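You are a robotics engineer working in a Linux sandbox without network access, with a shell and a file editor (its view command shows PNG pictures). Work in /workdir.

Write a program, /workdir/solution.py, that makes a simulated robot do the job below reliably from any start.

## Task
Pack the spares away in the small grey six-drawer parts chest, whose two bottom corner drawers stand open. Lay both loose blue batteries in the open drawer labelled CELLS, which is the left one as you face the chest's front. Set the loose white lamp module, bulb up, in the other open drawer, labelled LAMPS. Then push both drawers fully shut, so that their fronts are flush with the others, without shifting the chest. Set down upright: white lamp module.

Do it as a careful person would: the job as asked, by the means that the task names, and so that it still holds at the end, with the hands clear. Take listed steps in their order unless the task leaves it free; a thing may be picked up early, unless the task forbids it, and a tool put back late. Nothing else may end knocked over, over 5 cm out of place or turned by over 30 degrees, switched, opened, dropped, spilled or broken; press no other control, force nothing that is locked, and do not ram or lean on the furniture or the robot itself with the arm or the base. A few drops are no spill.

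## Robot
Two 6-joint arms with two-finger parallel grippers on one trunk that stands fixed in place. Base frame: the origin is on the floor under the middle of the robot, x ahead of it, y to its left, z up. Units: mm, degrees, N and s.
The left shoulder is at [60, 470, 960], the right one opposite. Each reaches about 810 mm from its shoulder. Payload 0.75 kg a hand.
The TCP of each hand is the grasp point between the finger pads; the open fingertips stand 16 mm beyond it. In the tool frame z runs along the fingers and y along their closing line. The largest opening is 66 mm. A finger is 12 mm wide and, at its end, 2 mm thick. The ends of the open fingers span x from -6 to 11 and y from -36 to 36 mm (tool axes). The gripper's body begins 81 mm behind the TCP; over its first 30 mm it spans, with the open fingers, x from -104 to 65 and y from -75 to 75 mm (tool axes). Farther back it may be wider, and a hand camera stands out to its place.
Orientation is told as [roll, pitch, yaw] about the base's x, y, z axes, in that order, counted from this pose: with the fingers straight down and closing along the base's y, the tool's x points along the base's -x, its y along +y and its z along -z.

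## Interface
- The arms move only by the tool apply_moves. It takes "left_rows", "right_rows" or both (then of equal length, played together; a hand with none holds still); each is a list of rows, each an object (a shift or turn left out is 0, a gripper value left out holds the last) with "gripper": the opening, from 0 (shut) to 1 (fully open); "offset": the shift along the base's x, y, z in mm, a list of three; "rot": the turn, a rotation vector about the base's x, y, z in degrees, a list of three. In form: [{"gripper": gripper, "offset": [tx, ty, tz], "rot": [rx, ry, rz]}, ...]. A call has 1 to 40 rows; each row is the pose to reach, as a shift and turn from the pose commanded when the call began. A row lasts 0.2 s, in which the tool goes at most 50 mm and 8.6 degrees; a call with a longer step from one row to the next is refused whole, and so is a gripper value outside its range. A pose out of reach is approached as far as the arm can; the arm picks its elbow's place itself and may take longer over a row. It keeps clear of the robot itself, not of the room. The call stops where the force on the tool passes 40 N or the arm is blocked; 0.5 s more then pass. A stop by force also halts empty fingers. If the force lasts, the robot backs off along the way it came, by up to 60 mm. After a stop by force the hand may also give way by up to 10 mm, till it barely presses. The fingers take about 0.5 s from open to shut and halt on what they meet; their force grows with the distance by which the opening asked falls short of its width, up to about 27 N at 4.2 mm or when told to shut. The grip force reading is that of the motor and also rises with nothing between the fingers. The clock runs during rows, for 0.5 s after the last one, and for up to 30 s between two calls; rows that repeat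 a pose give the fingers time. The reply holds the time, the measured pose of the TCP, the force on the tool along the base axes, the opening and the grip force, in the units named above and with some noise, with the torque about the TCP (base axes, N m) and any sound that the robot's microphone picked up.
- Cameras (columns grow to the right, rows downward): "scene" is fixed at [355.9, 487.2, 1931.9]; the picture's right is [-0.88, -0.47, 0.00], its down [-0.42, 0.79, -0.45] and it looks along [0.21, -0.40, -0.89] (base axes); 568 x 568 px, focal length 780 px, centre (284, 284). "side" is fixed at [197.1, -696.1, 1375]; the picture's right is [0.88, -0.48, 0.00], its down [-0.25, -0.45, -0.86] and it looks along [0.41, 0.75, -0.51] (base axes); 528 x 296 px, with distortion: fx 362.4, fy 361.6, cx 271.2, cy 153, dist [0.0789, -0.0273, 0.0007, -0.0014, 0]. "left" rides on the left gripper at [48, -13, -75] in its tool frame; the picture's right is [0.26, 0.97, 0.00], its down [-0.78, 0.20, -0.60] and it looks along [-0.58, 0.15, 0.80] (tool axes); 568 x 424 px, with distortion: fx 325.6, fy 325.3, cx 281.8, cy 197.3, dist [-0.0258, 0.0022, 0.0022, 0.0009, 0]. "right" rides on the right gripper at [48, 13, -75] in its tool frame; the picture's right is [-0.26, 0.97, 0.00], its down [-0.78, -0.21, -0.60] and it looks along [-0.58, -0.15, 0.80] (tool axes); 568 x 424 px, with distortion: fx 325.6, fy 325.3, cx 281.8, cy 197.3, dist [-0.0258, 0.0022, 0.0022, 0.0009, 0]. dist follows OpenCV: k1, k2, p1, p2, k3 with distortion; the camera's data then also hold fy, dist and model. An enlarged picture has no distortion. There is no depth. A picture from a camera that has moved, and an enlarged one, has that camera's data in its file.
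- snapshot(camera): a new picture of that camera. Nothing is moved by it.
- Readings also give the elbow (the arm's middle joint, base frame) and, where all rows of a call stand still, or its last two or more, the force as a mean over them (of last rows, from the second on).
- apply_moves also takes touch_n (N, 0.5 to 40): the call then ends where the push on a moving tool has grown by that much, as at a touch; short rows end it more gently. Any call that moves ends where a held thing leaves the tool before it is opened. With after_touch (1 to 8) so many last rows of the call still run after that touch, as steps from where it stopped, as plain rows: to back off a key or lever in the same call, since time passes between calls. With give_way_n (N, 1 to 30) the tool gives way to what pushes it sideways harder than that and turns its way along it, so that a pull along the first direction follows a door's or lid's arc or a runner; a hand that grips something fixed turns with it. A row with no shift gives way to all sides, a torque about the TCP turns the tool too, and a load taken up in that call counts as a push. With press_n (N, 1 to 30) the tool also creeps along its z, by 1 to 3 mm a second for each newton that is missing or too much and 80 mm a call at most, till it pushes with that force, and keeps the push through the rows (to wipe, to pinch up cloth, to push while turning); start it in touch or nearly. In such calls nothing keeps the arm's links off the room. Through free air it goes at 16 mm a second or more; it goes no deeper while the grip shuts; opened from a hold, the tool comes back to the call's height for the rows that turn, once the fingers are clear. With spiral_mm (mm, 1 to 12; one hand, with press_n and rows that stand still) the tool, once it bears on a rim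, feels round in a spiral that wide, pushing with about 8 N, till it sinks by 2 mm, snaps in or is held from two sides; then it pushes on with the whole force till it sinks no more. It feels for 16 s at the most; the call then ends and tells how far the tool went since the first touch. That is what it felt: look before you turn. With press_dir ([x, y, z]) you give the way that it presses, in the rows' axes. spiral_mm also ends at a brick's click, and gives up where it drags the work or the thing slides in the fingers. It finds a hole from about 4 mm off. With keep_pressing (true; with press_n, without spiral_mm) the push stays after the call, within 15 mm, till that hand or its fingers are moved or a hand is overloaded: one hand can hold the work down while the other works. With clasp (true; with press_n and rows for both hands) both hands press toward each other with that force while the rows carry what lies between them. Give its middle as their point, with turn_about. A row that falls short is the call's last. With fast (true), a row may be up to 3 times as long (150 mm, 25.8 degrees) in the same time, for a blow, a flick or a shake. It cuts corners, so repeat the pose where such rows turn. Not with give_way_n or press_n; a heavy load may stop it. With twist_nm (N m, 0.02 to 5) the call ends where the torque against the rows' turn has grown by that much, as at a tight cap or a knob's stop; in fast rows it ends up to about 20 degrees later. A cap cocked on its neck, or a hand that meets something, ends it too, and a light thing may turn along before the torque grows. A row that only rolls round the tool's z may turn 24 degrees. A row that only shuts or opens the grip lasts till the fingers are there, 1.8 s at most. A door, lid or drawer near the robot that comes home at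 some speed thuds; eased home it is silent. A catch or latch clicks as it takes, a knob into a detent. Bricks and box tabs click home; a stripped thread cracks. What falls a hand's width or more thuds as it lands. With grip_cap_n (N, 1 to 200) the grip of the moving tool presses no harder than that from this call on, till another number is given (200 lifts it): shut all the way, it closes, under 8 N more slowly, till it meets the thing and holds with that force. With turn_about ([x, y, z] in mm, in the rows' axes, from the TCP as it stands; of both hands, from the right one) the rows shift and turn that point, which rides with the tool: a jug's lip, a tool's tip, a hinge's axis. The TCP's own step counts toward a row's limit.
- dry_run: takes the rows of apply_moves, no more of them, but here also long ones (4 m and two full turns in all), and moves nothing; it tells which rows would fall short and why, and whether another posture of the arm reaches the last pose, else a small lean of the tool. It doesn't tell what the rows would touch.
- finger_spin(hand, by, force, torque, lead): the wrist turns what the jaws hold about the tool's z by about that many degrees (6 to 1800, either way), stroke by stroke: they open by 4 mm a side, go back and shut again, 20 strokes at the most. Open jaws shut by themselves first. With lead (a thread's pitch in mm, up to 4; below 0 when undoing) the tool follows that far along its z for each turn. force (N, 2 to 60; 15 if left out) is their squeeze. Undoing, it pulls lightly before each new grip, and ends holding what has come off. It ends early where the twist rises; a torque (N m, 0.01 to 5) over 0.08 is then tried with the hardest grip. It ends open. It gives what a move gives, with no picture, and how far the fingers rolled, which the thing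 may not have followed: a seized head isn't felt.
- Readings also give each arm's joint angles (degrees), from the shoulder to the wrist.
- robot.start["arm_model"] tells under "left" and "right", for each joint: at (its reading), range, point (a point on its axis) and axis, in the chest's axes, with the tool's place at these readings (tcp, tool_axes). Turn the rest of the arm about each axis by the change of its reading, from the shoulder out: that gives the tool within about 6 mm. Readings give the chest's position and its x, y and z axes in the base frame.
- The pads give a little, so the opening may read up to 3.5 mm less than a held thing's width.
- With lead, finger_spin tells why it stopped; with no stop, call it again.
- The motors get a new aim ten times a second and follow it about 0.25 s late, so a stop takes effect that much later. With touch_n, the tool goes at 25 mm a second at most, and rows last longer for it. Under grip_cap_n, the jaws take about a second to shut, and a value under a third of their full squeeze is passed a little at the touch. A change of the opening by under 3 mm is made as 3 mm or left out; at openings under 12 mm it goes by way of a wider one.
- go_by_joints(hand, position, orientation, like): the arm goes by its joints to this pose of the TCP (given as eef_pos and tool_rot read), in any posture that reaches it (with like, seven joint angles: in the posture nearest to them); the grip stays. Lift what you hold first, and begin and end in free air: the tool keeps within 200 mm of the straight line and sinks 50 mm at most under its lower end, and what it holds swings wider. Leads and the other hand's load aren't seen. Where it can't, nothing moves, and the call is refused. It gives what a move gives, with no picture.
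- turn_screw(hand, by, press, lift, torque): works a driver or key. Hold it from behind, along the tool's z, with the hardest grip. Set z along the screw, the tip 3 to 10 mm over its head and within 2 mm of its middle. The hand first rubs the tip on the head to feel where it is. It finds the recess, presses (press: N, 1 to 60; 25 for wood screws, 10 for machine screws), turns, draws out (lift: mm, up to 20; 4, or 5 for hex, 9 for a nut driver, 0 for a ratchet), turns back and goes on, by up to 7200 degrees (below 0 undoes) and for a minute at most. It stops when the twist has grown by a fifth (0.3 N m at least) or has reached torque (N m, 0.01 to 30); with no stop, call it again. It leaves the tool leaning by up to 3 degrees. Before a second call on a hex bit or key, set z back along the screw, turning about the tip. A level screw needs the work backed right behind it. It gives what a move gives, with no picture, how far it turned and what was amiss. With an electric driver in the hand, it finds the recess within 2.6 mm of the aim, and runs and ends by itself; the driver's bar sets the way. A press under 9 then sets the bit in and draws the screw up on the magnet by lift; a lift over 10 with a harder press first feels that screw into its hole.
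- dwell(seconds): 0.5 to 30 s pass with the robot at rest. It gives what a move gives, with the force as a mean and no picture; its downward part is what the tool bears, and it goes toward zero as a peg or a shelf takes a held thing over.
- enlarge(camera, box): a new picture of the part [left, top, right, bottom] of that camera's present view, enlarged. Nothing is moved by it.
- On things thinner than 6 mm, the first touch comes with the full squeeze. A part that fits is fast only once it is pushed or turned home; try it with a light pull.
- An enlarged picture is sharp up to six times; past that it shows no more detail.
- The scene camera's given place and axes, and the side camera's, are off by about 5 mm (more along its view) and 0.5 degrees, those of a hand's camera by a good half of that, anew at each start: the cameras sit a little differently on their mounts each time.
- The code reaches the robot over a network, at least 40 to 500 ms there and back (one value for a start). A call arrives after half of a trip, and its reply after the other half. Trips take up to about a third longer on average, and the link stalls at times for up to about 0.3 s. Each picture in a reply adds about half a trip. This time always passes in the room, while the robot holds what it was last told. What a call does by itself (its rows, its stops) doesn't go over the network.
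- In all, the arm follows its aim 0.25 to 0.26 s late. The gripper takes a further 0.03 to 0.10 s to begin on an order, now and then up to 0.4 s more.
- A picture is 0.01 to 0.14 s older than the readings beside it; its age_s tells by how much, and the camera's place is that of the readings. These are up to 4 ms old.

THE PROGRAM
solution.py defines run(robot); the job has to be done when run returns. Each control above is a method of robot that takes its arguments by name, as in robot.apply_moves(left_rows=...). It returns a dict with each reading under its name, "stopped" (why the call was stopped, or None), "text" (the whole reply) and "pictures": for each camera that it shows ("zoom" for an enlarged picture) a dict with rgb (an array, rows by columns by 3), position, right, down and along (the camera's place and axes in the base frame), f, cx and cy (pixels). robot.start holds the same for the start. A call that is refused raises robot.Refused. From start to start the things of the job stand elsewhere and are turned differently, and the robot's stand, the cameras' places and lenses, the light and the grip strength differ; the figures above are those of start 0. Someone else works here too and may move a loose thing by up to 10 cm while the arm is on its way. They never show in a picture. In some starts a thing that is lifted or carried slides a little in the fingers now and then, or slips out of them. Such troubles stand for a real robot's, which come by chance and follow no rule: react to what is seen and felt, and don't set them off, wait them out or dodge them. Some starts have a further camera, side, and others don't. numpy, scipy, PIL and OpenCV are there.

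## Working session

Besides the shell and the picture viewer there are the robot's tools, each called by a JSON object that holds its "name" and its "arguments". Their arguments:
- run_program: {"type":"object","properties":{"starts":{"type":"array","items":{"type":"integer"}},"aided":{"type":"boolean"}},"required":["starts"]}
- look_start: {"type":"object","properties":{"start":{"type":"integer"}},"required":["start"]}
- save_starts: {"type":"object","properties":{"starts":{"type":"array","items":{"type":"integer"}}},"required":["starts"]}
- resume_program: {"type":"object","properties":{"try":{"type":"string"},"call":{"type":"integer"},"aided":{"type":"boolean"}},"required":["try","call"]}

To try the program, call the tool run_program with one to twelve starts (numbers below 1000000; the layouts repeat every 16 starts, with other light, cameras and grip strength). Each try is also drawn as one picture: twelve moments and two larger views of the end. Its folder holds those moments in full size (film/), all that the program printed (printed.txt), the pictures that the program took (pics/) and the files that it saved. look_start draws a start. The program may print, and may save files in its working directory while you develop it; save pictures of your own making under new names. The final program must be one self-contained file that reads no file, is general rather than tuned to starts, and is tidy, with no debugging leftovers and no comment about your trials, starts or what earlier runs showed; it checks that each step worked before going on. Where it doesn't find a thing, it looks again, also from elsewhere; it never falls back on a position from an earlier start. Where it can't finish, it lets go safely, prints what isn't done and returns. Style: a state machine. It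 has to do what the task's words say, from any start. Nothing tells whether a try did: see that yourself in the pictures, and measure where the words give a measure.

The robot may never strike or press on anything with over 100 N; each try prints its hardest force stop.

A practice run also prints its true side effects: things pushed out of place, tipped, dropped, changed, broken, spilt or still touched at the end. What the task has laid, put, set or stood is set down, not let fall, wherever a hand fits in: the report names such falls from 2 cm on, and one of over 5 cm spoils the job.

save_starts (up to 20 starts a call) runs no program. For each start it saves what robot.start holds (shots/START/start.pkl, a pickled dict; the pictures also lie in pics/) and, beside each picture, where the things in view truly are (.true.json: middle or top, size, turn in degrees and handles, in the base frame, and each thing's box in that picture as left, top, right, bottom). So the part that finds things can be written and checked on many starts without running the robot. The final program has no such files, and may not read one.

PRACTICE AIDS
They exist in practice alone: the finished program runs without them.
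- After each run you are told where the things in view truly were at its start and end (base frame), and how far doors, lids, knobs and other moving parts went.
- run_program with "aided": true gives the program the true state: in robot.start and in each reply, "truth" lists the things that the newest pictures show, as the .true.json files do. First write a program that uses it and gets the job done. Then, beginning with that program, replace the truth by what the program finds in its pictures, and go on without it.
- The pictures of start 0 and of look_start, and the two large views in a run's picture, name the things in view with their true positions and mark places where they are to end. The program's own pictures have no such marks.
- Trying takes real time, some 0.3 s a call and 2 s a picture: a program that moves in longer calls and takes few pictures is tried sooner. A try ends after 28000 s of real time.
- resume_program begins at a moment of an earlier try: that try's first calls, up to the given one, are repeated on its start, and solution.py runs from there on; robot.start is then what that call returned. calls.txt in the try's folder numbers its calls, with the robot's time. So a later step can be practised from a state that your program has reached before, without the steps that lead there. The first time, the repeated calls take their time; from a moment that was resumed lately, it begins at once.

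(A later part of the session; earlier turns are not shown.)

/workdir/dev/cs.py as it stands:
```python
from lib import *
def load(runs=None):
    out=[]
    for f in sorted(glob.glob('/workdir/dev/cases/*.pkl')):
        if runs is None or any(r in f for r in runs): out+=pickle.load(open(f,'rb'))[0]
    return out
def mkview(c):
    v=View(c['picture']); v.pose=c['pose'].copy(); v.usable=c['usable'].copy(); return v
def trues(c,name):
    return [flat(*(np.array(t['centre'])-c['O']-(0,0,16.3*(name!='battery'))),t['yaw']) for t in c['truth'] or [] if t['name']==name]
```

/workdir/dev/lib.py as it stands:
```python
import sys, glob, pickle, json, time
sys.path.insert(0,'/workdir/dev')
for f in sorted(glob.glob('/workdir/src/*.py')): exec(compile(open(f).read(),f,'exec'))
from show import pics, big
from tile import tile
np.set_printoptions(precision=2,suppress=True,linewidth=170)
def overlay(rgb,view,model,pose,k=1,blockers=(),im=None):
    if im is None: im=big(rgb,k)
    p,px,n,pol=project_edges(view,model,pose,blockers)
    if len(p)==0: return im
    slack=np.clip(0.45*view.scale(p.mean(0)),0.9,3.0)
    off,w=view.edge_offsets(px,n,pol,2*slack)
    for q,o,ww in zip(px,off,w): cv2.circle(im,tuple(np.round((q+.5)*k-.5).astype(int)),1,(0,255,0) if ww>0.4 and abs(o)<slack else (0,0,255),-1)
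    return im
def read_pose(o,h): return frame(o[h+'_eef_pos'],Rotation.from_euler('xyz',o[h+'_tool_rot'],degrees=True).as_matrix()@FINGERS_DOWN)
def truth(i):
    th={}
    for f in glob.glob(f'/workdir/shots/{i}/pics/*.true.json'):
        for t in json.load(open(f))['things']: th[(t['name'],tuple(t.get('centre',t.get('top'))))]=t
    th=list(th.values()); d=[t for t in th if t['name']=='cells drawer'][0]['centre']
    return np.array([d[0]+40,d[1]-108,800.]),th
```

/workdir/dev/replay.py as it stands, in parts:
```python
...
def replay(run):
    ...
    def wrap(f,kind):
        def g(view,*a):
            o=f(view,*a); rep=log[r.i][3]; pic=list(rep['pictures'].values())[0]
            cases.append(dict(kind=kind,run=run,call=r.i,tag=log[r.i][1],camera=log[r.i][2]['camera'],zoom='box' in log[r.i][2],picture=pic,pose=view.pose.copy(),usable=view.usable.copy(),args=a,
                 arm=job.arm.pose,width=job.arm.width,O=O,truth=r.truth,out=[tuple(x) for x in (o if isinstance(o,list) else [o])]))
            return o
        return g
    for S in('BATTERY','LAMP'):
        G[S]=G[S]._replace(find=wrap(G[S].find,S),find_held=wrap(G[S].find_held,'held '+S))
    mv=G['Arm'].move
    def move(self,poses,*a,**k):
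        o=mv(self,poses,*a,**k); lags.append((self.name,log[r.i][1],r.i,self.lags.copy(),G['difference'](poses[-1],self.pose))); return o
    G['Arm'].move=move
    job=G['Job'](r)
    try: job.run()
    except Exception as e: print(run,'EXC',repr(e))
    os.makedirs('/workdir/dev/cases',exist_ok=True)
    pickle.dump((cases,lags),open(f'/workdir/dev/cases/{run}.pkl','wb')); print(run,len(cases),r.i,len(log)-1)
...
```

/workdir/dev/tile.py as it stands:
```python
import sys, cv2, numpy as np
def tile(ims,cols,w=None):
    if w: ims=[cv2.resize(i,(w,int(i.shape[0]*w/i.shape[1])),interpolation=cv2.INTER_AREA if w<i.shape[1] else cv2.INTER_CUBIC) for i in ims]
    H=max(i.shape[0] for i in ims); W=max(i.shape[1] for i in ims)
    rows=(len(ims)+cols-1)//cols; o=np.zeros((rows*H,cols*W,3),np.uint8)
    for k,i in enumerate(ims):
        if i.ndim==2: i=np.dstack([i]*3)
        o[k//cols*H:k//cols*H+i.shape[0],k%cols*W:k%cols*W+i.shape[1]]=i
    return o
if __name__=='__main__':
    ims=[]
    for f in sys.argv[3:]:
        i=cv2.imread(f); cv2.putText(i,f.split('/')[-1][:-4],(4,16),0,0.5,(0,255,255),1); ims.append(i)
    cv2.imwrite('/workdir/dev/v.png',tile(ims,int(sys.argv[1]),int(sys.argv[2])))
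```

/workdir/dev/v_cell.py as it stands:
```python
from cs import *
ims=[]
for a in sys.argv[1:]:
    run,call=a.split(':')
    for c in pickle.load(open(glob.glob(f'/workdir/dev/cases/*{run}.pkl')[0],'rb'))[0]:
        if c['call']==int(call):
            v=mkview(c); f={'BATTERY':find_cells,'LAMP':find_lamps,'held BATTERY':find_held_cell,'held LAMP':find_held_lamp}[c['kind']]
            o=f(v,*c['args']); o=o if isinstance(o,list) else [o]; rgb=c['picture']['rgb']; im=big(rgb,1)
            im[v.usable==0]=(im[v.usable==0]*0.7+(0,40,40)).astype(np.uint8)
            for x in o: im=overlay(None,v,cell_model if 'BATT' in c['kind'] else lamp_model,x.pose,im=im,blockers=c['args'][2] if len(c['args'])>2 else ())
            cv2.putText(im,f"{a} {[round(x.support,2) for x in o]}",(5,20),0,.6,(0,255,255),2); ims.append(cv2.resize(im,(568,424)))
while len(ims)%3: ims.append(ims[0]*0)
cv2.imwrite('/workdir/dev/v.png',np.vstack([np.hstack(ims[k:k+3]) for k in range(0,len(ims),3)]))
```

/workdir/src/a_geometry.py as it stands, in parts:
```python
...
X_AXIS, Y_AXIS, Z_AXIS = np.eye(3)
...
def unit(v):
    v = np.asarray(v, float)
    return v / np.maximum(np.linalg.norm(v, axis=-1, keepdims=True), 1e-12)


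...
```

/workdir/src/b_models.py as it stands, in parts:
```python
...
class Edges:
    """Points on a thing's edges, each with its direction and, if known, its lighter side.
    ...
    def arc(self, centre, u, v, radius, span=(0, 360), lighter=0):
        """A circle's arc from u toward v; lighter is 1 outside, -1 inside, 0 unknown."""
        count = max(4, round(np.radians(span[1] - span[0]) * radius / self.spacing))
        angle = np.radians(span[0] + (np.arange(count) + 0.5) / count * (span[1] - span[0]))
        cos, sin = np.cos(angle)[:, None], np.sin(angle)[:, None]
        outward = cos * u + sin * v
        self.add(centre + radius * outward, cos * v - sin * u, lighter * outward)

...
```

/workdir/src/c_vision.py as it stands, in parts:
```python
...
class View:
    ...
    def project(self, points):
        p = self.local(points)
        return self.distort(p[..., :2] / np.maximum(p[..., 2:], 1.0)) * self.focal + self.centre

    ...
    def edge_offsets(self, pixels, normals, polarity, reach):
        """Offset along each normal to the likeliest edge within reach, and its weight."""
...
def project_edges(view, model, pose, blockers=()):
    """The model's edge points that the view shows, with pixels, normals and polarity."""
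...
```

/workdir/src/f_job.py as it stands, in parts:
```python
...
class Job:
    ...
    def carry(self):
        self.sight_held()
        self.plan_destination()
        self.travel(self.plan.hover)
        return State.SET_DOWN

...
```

{"name": "run_program", "arguments": {"starts": [9,15,16,26,30,5,6,8], "aided": true}}

```text
start 9: the program ran to its end; ended at 258 s after 115 calls; force stops 0; side effects: none; picture: runs/011_start9/film.png
truly, at the start (base frame, mm): battery middle [618.0, 274.0, 807.0], turned -37.0 degrees; inside of the cells drawer top [600.0, 58.0, 808.0], turned -90.0 degrees; battery middle [552.0, 204.0, 807.0], turned 54.0 degrees; lamp module middle [574.0, -321.0, 816.0], turned -173.0 degrees; inside of the lamps drawer top [600.0, -158.0, 808.0], turned -90.0 degrees; cells drawer middle [615.0, 58.0, 821.0], slid to 120.0 (shut 0.0, open 125.0); lamps drawer middle [615.0, -158.0, 821.0], slid to 120.0 (shut 0.0, open 125.0); leds drawer middle [735.0, -158.0, 883.0], slid to 0.0 (shut 0.0, open 125.0); fuses drawer middle [735.0, -50.0, 883.0], slid to 0.0 (shut 0.0, open 125.0); parts chest middle [740.0, -50.0, 864.0], turned -90.0 degrees; resistors drawer middle [735.0, -50.0, 821.0], slid to 0.0 (shut 0.0, open 125.0); links drawer middle [735.0, 58.0, 883.0], slid to 0.0 (shut 0.0, open 125.0)
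truly, at the end (base frame, mm): battery middle [731.0, 61.0, 815.0], turned 1.0 degrees; battery middle [727.0, 37.0, 815.0], turned -9.0 degrees; lamp module middle [726.0, -150.0, 824.0], turned -161.0 degrees; inside of the lamps drawer top [720.0, -158.0, 808.0], turned -90.0 degrees; cells drawer middle [735.0, 58.0, 821.0], slid to -0.0 (shut 0.0, open 125.0); lamps drawer middle [735.0, -158.0, 821.0], slid to 0.0 (shut 0.0, open 125.0)
truly, parts that move: cells drawer slides from 0 (shut) to 125 (open) mm: 120 at the start, -0 to 120 on the way, -0 at the end; lamps drawer slides from 0 (shut) to 125 (open) mm: 120 at the start, -0 to 120 on the way, 0 at the end; leds drawer slides from 0 (shut) to 125 (open) mm: 0 at the start, 0 to 0 on the way, 0 at the end; fuses drawer slides from 0 (shut) to 125 (open) mm: 0 at the start, 0 to 0 on the way, 0 at the end; resistors drawer slides from 0 (shut) to 125 (open) mm: 0 at the start, 0 to 0 on the way, 0 at the end; links drawer slides from 0 (shut) to 125 (open) mm: 0 at the start, 0 to 0 on the way, 0 at the end; main switch slides from 0 (shut) to 6 (open) mm: 0 at the start, 0 to 0 on the way, 0 at the end
The spares are packed and both drawers shut.

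start 15: the program ran to its end; ended at 224 s after 120 calls; force stops 0; side effects: none; picture: runs/011_start15/film.png
truly, at the start (base frame, mm): battery middle [596.0, 136.0, 807.0], turned 73.0 degrees; inside of the cells drawer top [600.0, 58.0, 808.0], turned -90.0 degrees; battery middle [558.0, 267.0, 807.0], turned 119.0 degrees; lamp module middle [687.0, -287.0, 816.0], turned 122.0 degrees; inside of the lamps drawer top [600.0, -158.0, 808.0], turned -90.0 degrees; cells drawer middle [615.0, 58.0, 821.0], slid to 120.0 (shut 0.0, open 125.0); lamps drawer middle [615.0, -158.0, 821.0], slid to 120.0 (shut 0.0, open 125.0); leds drawer middle [735.0, -158.0, 883.0], slid to 0.0 (shut 0.0, open 125.0); fuses drawer middle [735.0, -50.0, 883.0], slid to 0.0 (shut 0.0, open 125.0); parts chest middle [740.0, -50.0, 864.0], turned -90.0 degrees; resistors drawer middle [735.0, -50.0, 821.0], slid to 0.0 (shut 0.0, open 125.0); links drawer middle [735.0, 58.0, 883.0], slid to 0.0 (shut 0.0, open 125.0)
truly, at the end (base frame, mm): battery middle [728.0, 65.0, 815.0], turned -177.0 degrees; lamp module middle [717.0, -155.0, 824.0], turned 59.0 degrees; inside of the lamps drawer top [720.0, -158.0, 808.0], turned -90.0 degrees; cells drawer middle [735.0, 58.0, 821.0], slid to -0.0 (shut 0.0, open 125.0); lamps drawer middle [735.0, -158.0, 821.0], slid to 0.0 (shut 0.0, open 125.0)
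truly, parts that move: cells drawer slides from 0 (shut) to 125 (open) mm: 120 at the start, -0 to 120 on the way, -0 at the end; lamps drawer slides from 0 (shut) to 125 (open) mm: 120 at the start, -0 to 120 on the way, 0 at the end; leds drawer slides from 0 (shut) to 125 (open) mm: 0 at the start, 0 to 0 on the way, 0 at the end; fuses drawer slides from 0 (shut) to 125 (open) mm: 0 at the start, 0 to 0 on the way, 0 at the end; resistors drawer slides from 0 (shut) to 125 (open) mm: 0 at the start, 0 to 0 on the way, 0 at the end; links drawer slides from 0 (shut) to 125 (open) mm: 0 at the start, 0 to 0 on the way, 0 at the end
The spares are packed and both drawers shut.

start 16: the program ran to its end; ended at 271 s after 127 calls; force stops 0; side effects: none; picture: runs/011_start16/film.png
truly, at the start (base frame, mm): battery middle [694.0, 248.0, 807.0], turned 6.0 degrees; inside of the cells drawer top [600.0, 108.0, 808.0], turned -90.0 degrees; battery middle [741.0, 300.0, 807.0], turned 65.0 degrees; lamp module middle [595.0, -324.0, 816.0], turned -154.0 degrees; inside of the lamps drawer top [600.0, -108.0, 808.0], turned -90.0 degrees; cells drawer middle [615.0, 108.0, 821.0], slid to 120.0 (shut 0.0, open 125.0); lamps drawer middle [615.0, -108.0, 821.0], slid to 120.0 (shut 0.0, open 125.0); leds drawer middle [735.0, -108.0, 883.0], slid to 0.0 (shut 0.0, open 125.0)
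truly, at the end (base frame, mm): battery middle [726.0, 119.0, 815.0], turned -169.0 degrees; lamp module middle [726.0, -95.0, 824.0], turned -159.0 degrees; inside of the lamps drawer top [720.0, -108.0, 808.0], turned -90.0 degrees; cells drawer middle [735.0, 108.0, 821.0], slid to -0.0 (shut 0.0, open 125.0); lamps drawer middle [735.0, -108.0, 821.0], slid to 0.0 (shut 0.0, open 125.0)
truly, parts that move: cells drawer slides from 0 (shut) to 125 (open) mm: 120 at the start, -0 to 120 on the way, -0 at the end; lamps drawer slides from 0 (shut) to 125 (open) mm: 120 at the start, -0 to 120 on the way, 0 at the end; leds drawer slides from 0 (shut) to 125 (open) mm: 0 at the start, 0 to 0 on the way, 0 at the end; links drawer slides from 0 (shut) to 125 (open) mm: 0 at the start, 0 to 0 on the way, 0 at the end; fuses drawer slides from 0 (shut) to 125 (open) mm: 0 at the start, 0 to 0 on the way, 0 at the end; resistors drawer slides from 0 (shut) to 125 (open) mm: 0 at the start, 0 to 0 on the way, 0 at the end
The spares are packed and both drawers shut.

start 26: the program ran to its end; ended at 209 s after 115 calls; force stops 0; side effects: none; picture: runs/011_start26/film.png
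truly, at the start (base frame, mm): battery middle [644.0, 313.0, 807.0], turned -155.0 degrees; inside of the cells drawer top [600.0, 108.0, 808.0], turned -90.0 degrees; battery middle [705.0, 368.0, 807.0], turned 104.0 degrees; lamp module middle [629.0, -328.0, 816.0], turned 113.0 degrees; inside of the lamps drawer top [600.0, -108.0, 808.0], turned -90.0 degrees; cells drawer middle [615.0, 108.0, 821.0], slid to 120.0 (shut 0.0, open 125.0); lamps drawer middle [615.0, -108.0, 821.0], slid to 120.0 (shut 0.0, open 125.0)
truly, at the end (base frame, mm): battery middle [726.0, 90.0, 815.0], turned 171.0 degrees; battery middle [731.0, 117.0, 815.0], turned -170.0 degrees; lamp module middle [725.0, -97.0, 824.0], turned 173.0 degrees; inside of the lamps drawer top [720.0, -108.0, 808.0], turned -90.0 degrees; cells drawer middle [735.0, 108.0, 821.0], slid to -0.0 (shut 0.0, open 125.0); lamps drawer middle [735.0, -108.0, 821.0], slid to 0.0 (shut 0.0, open 125.0)
truly, parts that move: cells drawer slides from 0 (shut) to 125 (open) mm: 120 at the start, -0 to 120.3 on the way, -0 at the end; lamps drawer slides from 0 (shut) to 125 (open) mm: 120 at the start, -0 to 120 on the way, 0 at the end; links drawer slides from 0 (shut) to 125 (open) mm: 0 at the start, 0 to 0 on the way, 0 at the end; fuses drawer slides from 0 (shut) to 125 (open) mm: 0 at the start, 0 to 0 on the way, 0 at the end; resistors drawer slides from 0 (shut) to 125 (open) mm: 0 at the start, 0 to 0 on the way, 0 at the end; leds drawer slides from 0 (shut) to 125 (open) mm: 0 at the start, 0 to 0 on the way, 0 at the end
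The spares are packed and both drawers shut.

start 30: the program ran to its end; ended at 211 s after 110 calls; force stops 0; side effects: none; picture: runs/011_start30/film.png
truly, at the start (base frame, mm): battery middle [585.0, 224.0, 807.0], turned -96.0 degrees; inside of the cells drawer top [550.0, 108.0, 808.0], turned -90.0 degrees; battery middle [731.0, 234.0, 807.0], turned 4.0 degrees; lamp module middle [502.0, -322.0, 816.0], turned 142.0 degrees; inside of the lamps drawer top [550.0, -108.0, 808.0], turned -90.0 degrees; cells drawer middle [565.0, 108.0, 821.0], slid to 120.0 (shut 0.0, open 125.0); lamps drawer middle [565.0, -108.0, 821.0], slid to 120.0 (shut 0.0, open 125.0); links drawer middle [685.0, 108.0, 883.0], slid to 0.0 (shut 0.0, open 125.0)
truly, at the end (base frame, mm): battery middle [672.0, 90.0, 815.0], turned -11.0 degrees; battery middle [685.0, 119.0, 815.0], turned 14.0 degrees; lamp module middle [673.0, -99.0, 824.0], turned 179.0 degrees; inside of the lamps drawer top [670.0, -108.0, 808.0], turned -90.0 degrees; cells drawer middle [685.0, 108.0, 821.0], slid to -0.0 (shut 0.0, open 125.0); lamps drawer middle [685.0, -108.0, 821.0], slid to 0.0 (shut 0.0, open 125.0)
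truly, parts that move: cells drawer slides from 0 (shut) to 125 (open) mm: 120 at the start, -0 to 120.1 on the way, -0 at the end; lamps drawer slides from 0 (shut) to 125 (open) mm: 120 at the start, -0 to 120 on the way, 0 at the end; links drawer slides from 0 (shut) to 125 (open) mm: 0 at the start, 0 to 0 on the way, 0 at the end; fuses drawer slides from 0 (shut) to 125 (open) mm: 0 at the start, 0 to 0 on the way, 0 at the end; resistors drawer slides from 0 (shut) to 125 (open) mm: 0 at the start, 0 to 0 on the way, 0 at the end; leds drawer slides from 0 (shut) to 125 (open) mm: 0 at the start, 0 to 0 on the way, 0 at the end
The spares are packed and both drawers shut.

start 5: the program ran to its end; ended at 217 s after 110 calls; force stops 0; side effects: none; picture: runs/011_start5/film.png
truly, at the start (base frame, mm): battery middle [562.0, 253.0, 807.0], turned 149.0 degrees; inside of the cells drawer top [550.0, 108.0, 808.0], turned -90.0 degrees; battery middle [579.0, 323.0, 807.0], turned -18.0 degrees; lamp module middle [624.0, -346.0, 816.0], turned -84.0 degrees; inside of the lamps drawer top [550.0, -108.0, 808.0], turned -90.0 degrees; cells drawer middle [565.0, 108.0, 821.0], slid to 120.0 (shut 0.0, open 125.0); lamps drawer middle [565.0, -108.0, 821.0], slid to 120.0 (shut 0.0, open 125.0); leds drawer middle [685.0, -108.0, 883.0], slid to 0.0 (shut 0.0, open 125.0); fuses drawer middle [685.0, 0.0, 883.0], slid to 0.0 (shut 0.0, open 125.0); parts chest middle [690.0, 0.0, 864.0], turned -90.0 degrees; resistors drawer middle [685.0, 0.0, 821.0], slid to 0.0 (shut 0.0, open 125.0); links drawer middle [685.0, 108.0, 883.0], slid to 0.0 (shut 0.0, open 125.0)
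truly, at the end (base frame, mm): battery middle [676.0, 120.0, 815.0], turned 14.0 degrees; lamp module middle [672.0, -99.0, 824.0], turned -7.0 degrees; inside of the lamps drawer top [670.0, -108.0, 808.0], turned -90.0 degrees; cells drawer middle [685.0, 108.0, 821.0], slid to -0.0 (shut 0.0, open 125.0); lamps drawer middle [685.0, -108.0, 821.0], slid to 0.0 (shut 0.0, open 125.0)
truly, parts that move: cells drawer slides from 0 (shut) to 125 (open) mm: 120 at the start, -0 to 120 on the way, -0 at the end; lamps drawer slides from 0 (shut) to 125 (open) mm: 120 at the start, -0 to 120 on the way, 0 at the end; leds drawer slides from 0 (shut) to 125 (open) mm: 0 at the start, 0 to 0 on the way, 0 at the end; fuses drawer slides from 0 (shut) to 125 (open) mm: 0 at the start, 0 to 0 on the way, 0 at the end; resistors drawer slides from 0 (shut) to 125 (open) mm: 0 at the start, 0 to 0 on the way, 0 at the end; links drawer slides from 0 (shut) to 125 (open) mm: 0 at the start, 0 to 0 on the way, 0 at the end
The spares are packed and both drawers shut.

start 6: the program ran to its end; ended at 252 s after 147 calls; force stops 0; side effects: none; picture: runs/011_start6/film.png
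truly, at the start (base frame, mm): battery middle [518.0, 235.0, 807.0], turned 169.0 degrees; inside of the cells drawer top [550.0, 58.0, 808.0], turned -90.0 degrees; battery middle [611.0, 297.0, 807.0], turned -12.0 degrees; lamp module middle [556.0, -262.0, 816.0], turned 108.0 degrees; inside of the lamps drawer top [550.0, -158.0, 808.0], turned -90.0 degrees; cells drawer middle [565.0, 58.0, 821.0], slid to 120.0 (shut 0.0, open 125.0); lamps drawer middle [565.0, -158.0, 821.0], slid to 120.0 (shut 0.0, open 125.0); leds drawer middle [685.0, -158.0, 883.0], slid to 0.0 (shut 0.0, open 125.0); fuses drawer middle [685.0, -50.0, 883.0], slid to 0.0 (shut 0.0, open 125.0); parts chest middle [690.0, -50.0, 864.0], turned -90.0 degrees; resistors drawer middle [685.0, -50.0, 821.0], slid to 0.0 (shut 0.0, open 125.0); links drawer middle [685.0, 58.0, 883.0], slid to 0.0 (shut 0.0, open 125.0)
truly, at the end (base frame, mm): battery middle [669.0, 37.0, 815.0], turned 171.0 degrees; battery middle [679.0, 59.0, 815.0], turned 10.0 degrees; lamp module middle [717.0, -150.0, 824.0], turned 41.0 degrees; inside of the lamps drawer top [670.0, -158.0, 808.0], turned -90.0 degrees; cells drawer middle [685.0, 58.0, 821.0], slid to -0.0 (shut 0.0, open 125.0); lamps drawer middle [685.0, -158.0, 821.0], slid to 0.0 (shut 0.0, open 125.0)
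truly, parts that move: cells drawer slides from 0 (shut) to 125 (open) mm: 120 at the start, -0 to 120 on the way, -0 at the end; lamps drawer slides from 0 (shut) to 125 (open) mm: 120 at the start, -0 to 120 on the way, 0 at the end; leds drawer slides from 0 (shut) to 125 (open) mm: 0 at the start, 0 to 0 on the way, 0 at the end; fuses drawer slides from 0 (shut) to 125 (open) mm: 0 at the start, 0 to 0 on the way, 0 at the end; resistors drawer slides from 0 (shut) to 125 (open) mm: 0 at the start, 0 to 0 on the way, 0 at the end; links drawer slides from 0 (shut) to 125 (open) mm: 0 at the start, 0 to 0 on the way, 0 at the end
GRIP was interrupted: stopped in row 10 (right hand): the held thing left the tool; the commanded pose is now the measured one
The spares are packed and both drawers shut.

start 8: the program ran to its end; ended at 244 s after 110 calls; force stops 0; side effects: none; picture: runs/011_start8/film.png
truly, at the start (base frame, mm): battery middle [597.0, 340.0, 807.0], turned 58.0 degrees; inside of the cells drawer top [550.0, 158.0, 808.0], turned -90.0 degrees; battery middle [490.0, 329.0, 807.0], turned 75.0 degrees; lamp module middle [638.0, -258.0, 816.0], turned -70.0 degrees; inside of the lamps drawer top [550.0, -58.0, 808.0], turned -90.0 degrees; cells drawer middle [565.0, 158.0, 821.0], slid to 120.0 (shut 0.0, open 125.0); lamps drawer middle [565.0, -58.0, 821.0], slid to 120.0 (shut 0.0, open 125.0); links drawer middle [685.0, 158.0, 883.0], slid to 0.0 (shut 0.0, open 125.0); fuses drawer middle [685.0, 50.0, 883.0], slid to 0.0 (shut 0.0, open 125.0); parts chest middle [690.0, 50.0, 864.0], turned -90.0 degrees; resistors drawer middle [685.0, 50.0, 821.0], slid to 0.0 (shut 0.0, open 125.0); leds drawer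 middle [685.0, -58.0, 883.0], slid to 0.0 (shut 0.0, open 125.0)
truly, at the end (base frame, mm): battery middle [680.0, 169.0, 815.0], turned 9.0 degrees; battery middle [661.0, 136.0, 815.0], turned 170.0 degrees; lamp module middle [676.0, -44.0, 824.0], turned -32.0 degrees; inside of the lamps drawer top [670.0, -58.0, 808.0], turned -90.0 degrees; cells drawer middle [685.0, 158.0, 821.0], slid to -0.0 (shut 0.0, open 125.0); lamps drawer middle [685.0, -58.0, 821.0], slid to 0.0 (shut 0.0, open 125.0)
truly, parts that move: cells drawer slides from 0 (shut) to 125 (open) mm: 120 at the start, -0 to 120 on the way, -0 at the end; lamps drawer slides from 0 (shut) to 125 (open) mm: 120 at the start, -0 to 120 on the way, 0 at the end; links drawer slides from 0 (shut) to 125 (open) mm: 0 at the start, 0 to 0 on the way, 0 at the end; fuses drawer slides from 0 (shut) to 125 (open) mm: 0 at the start, 0 to 0 on the way, 0 at the end; resistors drawer slides from 0 (shut) to 125 (open) mm: 0 at the start, 0 to 0 on the way, 0 at the end; leds drawer slides from 0 (shut) to 125 (open) mm: 0 at the start, 0 to 0 on the way, 0 at the end
The spares are packed and both drawers shut.
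```

```bash
cd /workdir; cut -c1-170 runs/011_start6/trace.txt | awk '/CALIBRATE lamp/{f=1} f' | head -110; for k in 9 15 16 26 30 5 6 8; do echo $k $(grep -E 'miss|back' runs/011_start$k/trace.txt | sed 's/   //; s/miss/m/; s/back/b/' | tr -d '\n'); done
```

```text
[60 101s] CALIBRATE lamp module
   cam True (41.9 11.4 -71.3)
[70 119s] CHOOSE 
[70 119s] FIND lamp module
      fits [0.43, 0.43]
      fits [0.34, 0.19]
      fits [0.31, 0.29, 0.28]
   spot scene []
      fits [0.74, 0.31, 0.31]
      fits [0.91]
   spot right ['(-50 -212 0) est-true (-1.0 0.2 0.3) yaw 0 tilt 0']
[76 124s] AIM lamp module
   grasp  c0.6 tip(-51 -208 14) ang(99 18 0) d530 o32 target (-50 -212 0) 108
      fits [0.86]
   sight True (-49.8 -213.1 2.3) 107  est-true (-0.8 -0.6 2.5) yaw -1 tilt 0
[78 132s] GRIP lamp module
      fits [0.83]
   sight True (-49.8 -211.6 0.3) 108  est-true (-0.7 0.5 0.6) yaw -0 tilt 0
   miss (-0.4 -0.6 -0.4)
   width 15.0
   EXC Blocked('stopped in row 10 (right hand): the held thing left the tool; the commanded pose is now the measured one')
[84 143s] RECOVER lamp module
   width 8.0
[87 147s] CHECK_DRAWER lamp module
      fits [0.21, 0.2, 0.2, 0.19]
   spot right []
      fits [0.41, 0.36]
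      fits [0.37, 0.15]
      fits [0.32, 0.23]
   spot right []
      fits [0.39, 0.38, 0.33]
      fits [0.39, 0.35]
      fits [0.35]
   spot right []
[97 161s] CHOOSE 
[97 161s] FIND lamp module
      fits [0.42, 0.39, 0.38]
      fits [0.31, 0.22]
      fits [0.42, 0.28, 0.2]
      fits [0.32]
   spot scene []
      fits [0.72, 0.32]
      fits [0.92]
   spot right ['(-48 -221 0) est-true (-0.6 -0.3 0.3) yaw 0 tilt 0']
[104 168s] AIM lamp module
   grasp  c0.6 tip(-48 -218 14) ang(99 18 0) d530 o32 target (-48 -221 0) 107
      fits [0.88, 0.23]
   sight True (-48.0 -222.3 1.8) 107  est-true (-1.0 -0.9 2.1) yaw -0 tilt 0
[106 175s] GRIP lamp module
      fits [0.8, 0.24]
   sight True (-48.2 -221.3 0.3) 107  est-true (-1.1 -0.2 0.6) yaw -0 tilt 0
   miss (1.0 -0.6 0.8)
   width 13.4
   back (0.9 -1.2 0.8)
[112 187s] CARRY lamp module
      fits [0.86]
   held slid 3.9 (8.6 -0.3 29.4) (-0.96 0.12 0.24) w 10.7  est-true (-0.6 0.4 -0.0) yaw 0 tilt 4
   dest True c0.0 tip(-59 -103 25) ang(34 14 1) d534 o20
[114 192s] SET_DOWN lamp module
   survey False 120.1 [120.0]
      fits [0.81]
   held slid 11.9 (14.4 0.1 29.2) (-0.88 0.13 0.46) w 10.6  est-true (-0.4 0.3 -2.6) yaw -0 tilt 3
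[116 192s] CARRY lamp module
      fits [0.79]
   held slid 9.8 (11.3 0.0 28.3) (-0.95 0.15 0.29) w 10.6  est-true (-0.5 0.3 -0.5) yaw 1 tilt 3
   dest True c0.0 tip(-52 -100 25) ang(33 17 -0) d532 o20
[118 195s] SET_DOWN lamp module
   survey False 120.1 [120.0]
      fits [0.8]
   held slid 0.4 (11.2 -0.2 28.4) (-0.95 0.15 0.29) w 10.6  est-true (-0.4 -0.2 0.0) yaw -0 tilt 1
   miss (0.0 -1.0 -0.8)
   width 19.5
   back (0.4 -1.3 -0.7)
[126 207s] CHECK_DRAWER lamp module
      fits [0.86, 0.32]
      fits [0.93]
   spot right ['(-57 -105 8) est-true (-0.4 -0.2 0.3) yaw 0 tilt 0']
[129 209s] CHOOSE 
[129 209s] PUSH LAMPS
   survey True 119.8 [120.0]
   survey True 0.5 [-0.0]
[137 226s] CHOOSE 
[138 230s] PUSH CELLS
   survey True 119.1 [119.7]
   survey True 0.1 [-0.0]
[146 248s] CHOOSE 
[146 248s] FINISH CELLS
9 m (1.1 -1.1 1.4)b (2.4 -1.0 0.9)m (-0.9 -0.1 0.2)b (1.0 -0.6 -1.2)m (-0.7 -0.6 -0.7)b (-2.2 0.7 -2.5)m (0.1 0.1 -1.4)b (0.2 0.1 -0.5)m (0.3 0.1 0.2)b (-0.1 1.3 -0.5)m (1.2 -0.4 0.5)b (-0.5 -0.0 0.5)
15 m (-0.3 -0.0 -0.0)b (-0.1 1.0 -0.9)m (0.2 0.8 0.5)b (-0.6 1.8 0.9)m (1.2 0.1 -0.2)b (-0.6 0.7 0.1)m (-0.0 0.1 0.6)b (-1.2 -0.1 0.8)b (0.7 -3.3 1.3)m (0.2 -0.5 -0.1)b (-0.3 -1.0 0.8)m (-0.7 -0.4 -1.1)b (0.8 0.5 1.5)
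16 m (-0.2 1.2 -0.4)b (-0.7 0.6 -1.7)m (0.5 0.6 -0.4)b (-0.0 0.2 -0.7)m (0.4 -0.5 0.5)b (-0.9 0.9 -1.1)m (-0.1 1.0 -0.5)b (0.8 -2.6 4.0)m (0.3 -0.3 -0.7)b (-0.3 0.4 -1.4)m (-0.6 -0.7 -0.8)b (-0.8 -0.0 0.6)m (-0.1 -0.6 0.5)b (-0.2 -0.8 -1.0)m (-0.2 -0.0 -0.2)b (0.8 -1.4 -1.4)
26 m (0.3 1.0 0.7)b (-0.4 -0.5 -1.2)m (-0.1 0.9 -1.1)b (-1.0 -1.0 -1.6)m (0.1 0.3 -1.1)b (0.3 1.3 -0.5)m (0.7 0.1 0.2)b (-1.9 2.0 -1.0)m (1.0 -0.0 0.5)b (-1.0 -0.1 -0.4)m (-0.3 -0.5 -0.4)b (-2.0 -0.9 -0.8)
30 m (0.2 -0.1 0.4)b (0.1 1.4 0.6)m (0.7 0.7 0.3)b (0.4 3.0 -1.8)m (0.6 0.2 -0.5)b (0.3 0.9 -2.1)m (0.6 1.5 -0.2)b (-2.5 -0.2 -0.9)m (-0.0 -1.0 -0.7)b (-1.0 1.0 -1.7)m (0.8 -0.2 0.5)b (-1.9 -1.7 1.1)
5 m (0.8 -0.3 0.9)b (0.5 1.2 -1.9)m (0.7 -0.2 0.8)b (-0.9 -1.1 -0.7)m (0.2 0.3 0.9)b (-1.1 -0.5 -1.4)m (0.3 -0.3 0.6)b (-0.5 0.2 0.9)m (-0.4 -0.2 -0.3)b (0.0 0.4 1.1)m (-0.3 -0.0 0.0)b (0.5 -0.1 -0.5)
6 m (0.1 0.1 0.4)b (-0.2 0.0 -0.7)m (0.9 0.4 -1.3)b (0.9 -0.4 0.6)m (-0.7 0.1 1.2)b (-0.1 0.1 -0.6)m (-0.5 0.1 -0.4)b (-0.3 -0.2 2.2)m (-0.4 -0.6 -0.4)m (1.0 -0.6 0.8)b (0.9 -1.2 0.8)m (0.0 -1.0 -0.8)b (0.4 -1.3 -0.7)
8 m (1.1 -0.7 0.4)b (-0.1 1.1 -0.4)m (-0.2 -0.5 -0.1)b (0.5 1.5 -1.1)m (-0.7 0.8 -1.1)b (1.2 -1.3 1.7)m (-0.6 -1.0 -1.1)b (0.2 0.0 0.2)m (-0.6 -0.7 -0.4)b (-0.7 0.3 0.4)m (0.3 0.7 0.1)b (-0.0 0.3 0.4)
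```

```bash
cd /workdir; python3 - <<'E'
import sys; sys.path.insert(0,'dev')
from lib import *
log=pickle.load(open('runs/011_start6/log.pkl','rb'))
for i in list(range(82,88))+list(range(124,140)):
    n,tag,k,o=log[i]
    print(i,n,tag,o.get('time_s'),[(t['centre'],t['yaw'],t.get('tilt')) for t in o.get('truth') or [] if t['name']=='lamp module'],[t.get('now') for t in o.get('truth') or [] if t['name']=='lamps drawer'],o.get('right_gripper_width'))
print(log[85][3]['text'])
E
sed -i "s/G\[S\]=G\[S\]._replace(find=wrap(G\[S\].find,S),find_held=wrap(G\[S\].find_held,'held '+S))/G[S]=G[S]._replace(find=wrap(G[S].find,S))/; s/    mv=G\['Arm'\].move/    fh=G['find_held']; G['find_held']=lambda v,m,g,w: wrap(lambda v,g,w: fh(v,m,g,w),'held '+('LAMP' if m is G['lamp_model'] else 'BATTERY'))(v,g,w)\n    mv=G['Arm'].move/; s/self.lags.copy()/0/; s/Pool(4)/Pool(2)/" dev/replay.py
sed -i "s/'held BATTERY':find_held_cell,'held LAMP':find_held_lamp/'held BATTERY':lambda v,g,*w:find_held(v,cell_model,g,c['width']),'held LAMP':lambda v,g,*w:find_held(v,lamp_model,g,c['width'])/; s/blockers=c\['args'\]\[2\] if len(c\['args'\])>2 else ()/blockers=c['args'][2] if len(c['args'])>2 else finger_boxes(c['width'])/" dev/v_cell.py
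OMP_NUM_THREADS=1 python3 dev/replay.py 011_start6 011_start15; cd dev; python3 v_cell.py 011_start6:113 011_start6:116 011_start6:117
```

```text
82 apply_moves grip 137.8 [([556.0, -262.0, 816.0], 108.0, 0)] [120.0] 32.0
83 apply_moves grip 140.2 [([557.0, -262.0, 816.0], 108.0, 0)] [120.0] 15.0
84 apply_moves grip 143.3 [([558.0, -271.0, 816.0], 107.0, 0)] [120.0] 0.0
85 dwell recover 144.9 [([558.0, -271.0, 816.0], 107.0, 0)] [120.0] 0.0
86 apply_moves recover 146.6 [([558.0, -271.0, 816.0], 107.0, 0)] [120.0] 8.0
87 go_by_joints recover 147.4 [([558.0, -271.0, 816.0], 107.0, 0)] [120.0] 8.0
124 apply_moves set_down 202.2 [([548.0, -155.0, 826.0], 41.0, 1)] [120.0] 10.6
125 apply_moves set_down 204.0 [([548.0, -155.0, 824.0], 41.0, 0)] [120.0] 19.5
126 apply_moves set_down 207.2 [([548.0, -155.0, 824.0], 41.0, 0)] [120.0] 19.5
127 apply_moves check_drawer 209.4 [([548.0, -155.0, 824.0], 41.0, 0)] [120.0] 65.9
128 snapshot check_drawer None [([548.0, -155.0, 824.0], 41.0, 0)] [120.0] None
129 enlarge check_drawer None [([548.0, -155.0, 824.0], 41.0, 0)] [120.0] None
130 apply_moves push 212.2 [([548.0, -155.0, 824.0], 41.0, 0)] [120.0] 41.9
131 snapshot push None [([548.0, -155.0, 824.0], 41.0, 0)] [120.0] None
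132 apply_moves push 215.5 [([597.0, -150.0, 824.0], 41.0, 0)] [120.0] 38.9
133 apply_moves push 220.1 [([710.0, -150.0, 824.0], 41.0, 0)] [6.6] 38.9
134 apply_moves push 222.1 [([717.0, -150.0, 824.0], 41.0, 0)] [-0.0] 38.9
135 apply_moves push 224.1 [([717.0, -150.0, 824.0], 41.0, 0)] [-0.0] 38.9
136 apply_moves push 226.4 [([717.0, -150.0, 824.0], 41.0, 0)] [-0.0] 38.9
137 snapshot push None [([717.0, -150.0, 824.0], 41.0, 0)] [-0.0] None
138 apply_moves choose 230.2 [([717.0, -150.0, 824.0], 41.0, 0)] [-0.0] 38.9
139 apply_moves push 233.7 [([717.0, -150.0, 824.0], 41.0, 0)] [-0.0] 38.9
time_s: 144.9
left_eef_pos: [299.3, 409.2, 1021.0]
left_tool_rot: [5.0, -1.0, -0.5]
left_ft_force: [3.2, -2.0, 2.9]
left_mean force: [3.61, -2.03, 3.45]
left_moment: [0.13, 0.32, 0.07]
left_gripper_width: 65.9
left_gripper_force: 0.0
left_joint angles: [18.4, -20.4, 0.0, 118.4, -5.1, 82.6, 18.6]
left_elbow: [13.9, 484.8, 1261.9]
right_eef_pos: [558.3, -274.5, 878.8]
right_tool_rot: [-0.8, -15.9, 102.6]
right_ft_force: [3.9, 0.3, 0.9]
right_mean force: [4.28, 0.55, 1.18]
right_moment: [0.03, 0.29, 0.08]
right_gripper_width: 0.0
right_gripper_force: 0.6
right_joint angles: [15.6, 39.9, 0.0, 65.8, 16.5, 73.3, -91.6]
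right_elbow: [288.9, -406.0, 1152.1]
chest position: [-0.0, -0.0, 960.0]
chest axes: [[1.0, 0.0, 0.0], [0.0, 1.0, 0.0], [0.0, 0.0, 1.0]]
GRIP was interrupted: stopped in row 10 (right hand): the held thing left the tool; the commanded pose is now the measured one
The spares are packed and both drawers shut.
011_start6 45 147 147
The spares are packed and both drawers shut.
011_start15 31 120 120
```

View /workdir/dev/v.png

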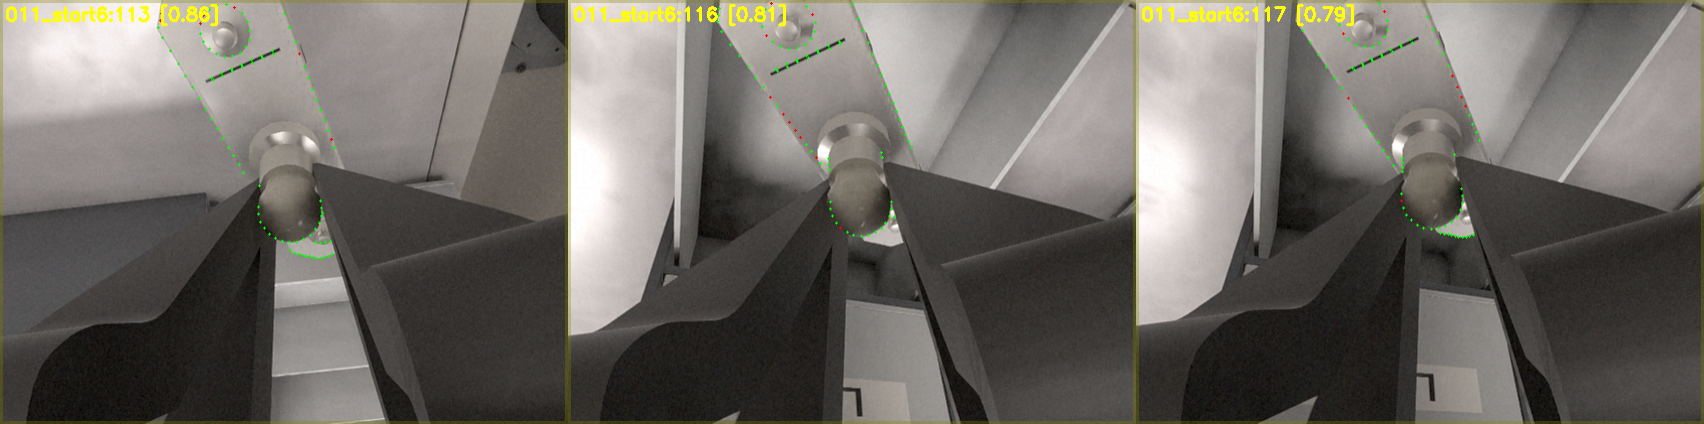

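```bash
cd /workdir/dev; python3 - <<'E'
from cs import *
res=[];ims=[]
for fn in sorted(glob.glob('/workdir/dev/cases/*.pkl')):
    for c in pickle.load(open(fn,'rb'))[0]:
        if c['kind']=='LAMP' and c['tag']=='grip' and c['out'][0][1]>0.78:
            v=mkview(c); P=c['out'][0][0]; S=np.zeros((22,16))
            for i,z in enumerate(np.arange(6,17,0.5)):
                for j,r in enumerate(np.arange(5,13,0.5)):
                    def m(eye):
                        e=Edges(0.7); t=unit(eye*(1,1,0)); e.arc(z*Z_AXIS,t,np.cross(Z_AXIS,t),r,(-100,100)); return e.rows
                    p,px,n,pol=project_edges(v,m,P); off,w=v.edge_offsets(px,n,pol,2); S[i,j]=(w*np.exp(-(off/0.8)**2)).mean()
            res.append(S); q=v.project(carry(P,(0,0,12))).astype(int); rgb=c['picture']['rgb']
            ims.append(cv2.resize(rgb[max(q[1]-70,0):q[1]+70,q[0]-70:q[0]+70,::-1],(350,350),interpolation=cv2.INTER_CUBIC))
S=np.mean(res,0); print(len(res)); print('    ',np.arange(5,13,0.5))
for z,row in zip(np.arange(6,17,0.5),S): print('%4.1f'%z,(row*100).astype(int))
cv2.imwrite('v.png',np.hstack(ims[:4]))
E
```

```text
10
     [ 5.   5.5  6.   6.5  7.   7.5  8.   8.5  9.   9.5 10.  10.5 11.  11.5 12.  12.5]
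 6.0 [10 13 13 11 31 25 30 23 15 17 15 15 17 20 16 17]
 6.5 [15 14 12 11 14 39 23 28 19 15 17 11 20 19 16 18]
 7.0 [17 15 15 10  9 24 39 20 26 15 18 12 18 20 18 15]
 7.5 [21 17 19 12 10  6 60  9 31 18 17 14 15 22 14 17]
 8.0 [20 21 21 15 11  8 26 35 17 25 18 14 18 17 18 15]
 8.5 [15 23 24 18 16  8 18 32 23 23 21 16 20 16 17 17]
 9.0 [15 14 28 22 19 12 13 22 29 22 22 18 19 17 15 18]
 9.5 [16 12 17 25 25 14 14 15 20 28 22 20 22 17 15 16]
10.0 [17 14 13 15 29 25 15 13 14 24 24 22 22 18 16 17]
10.5 [24 16 14 10 16 38 20  9 11 17 25 22 21 20 18 17]
11.0 [36 21 13  9  8 25 46  6 10 15 20 23 22 20 20 15]
11.5 [40 32 11 11  6  4 66 10  7 13 16 20 23 21 20 18]
12.0 [14 59 15  8  7  6 29 43  7 11 15 17 21 20 21 18]
12.5 [12 27 48  4  8  8 21 31 23 10 12 15 17 22 19 21]
13.0 [13 11 56 15  5 14 16 15 32 18 10 14 16 19 20 19]
13.5 [12 16 28 34 10 14 15 13 19 27 15 12 13 16 18 19]
14.0 [ 7 19 22 23 28 16 12 14 13 23 20 16 13 13 16 19]
14.5 [ 6 13 27 15 26 25 12 12 13 16 22 18 15 12 14 17]
15.0 [ 9 12 24 16 20 23 19 11 13 14 17 22 15 15 12 16]
15.5 [ 8 14 19 18 18 18 21 14 14 13 15 20 19 14 13 13]
16.0 [ 7 13 23 13 17 15 18 18 14 14 15 16 18 17 13 14]
16.5 [11  8 26 11 13 16 15 17 16 14 16 15 17 17 14 14]
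```

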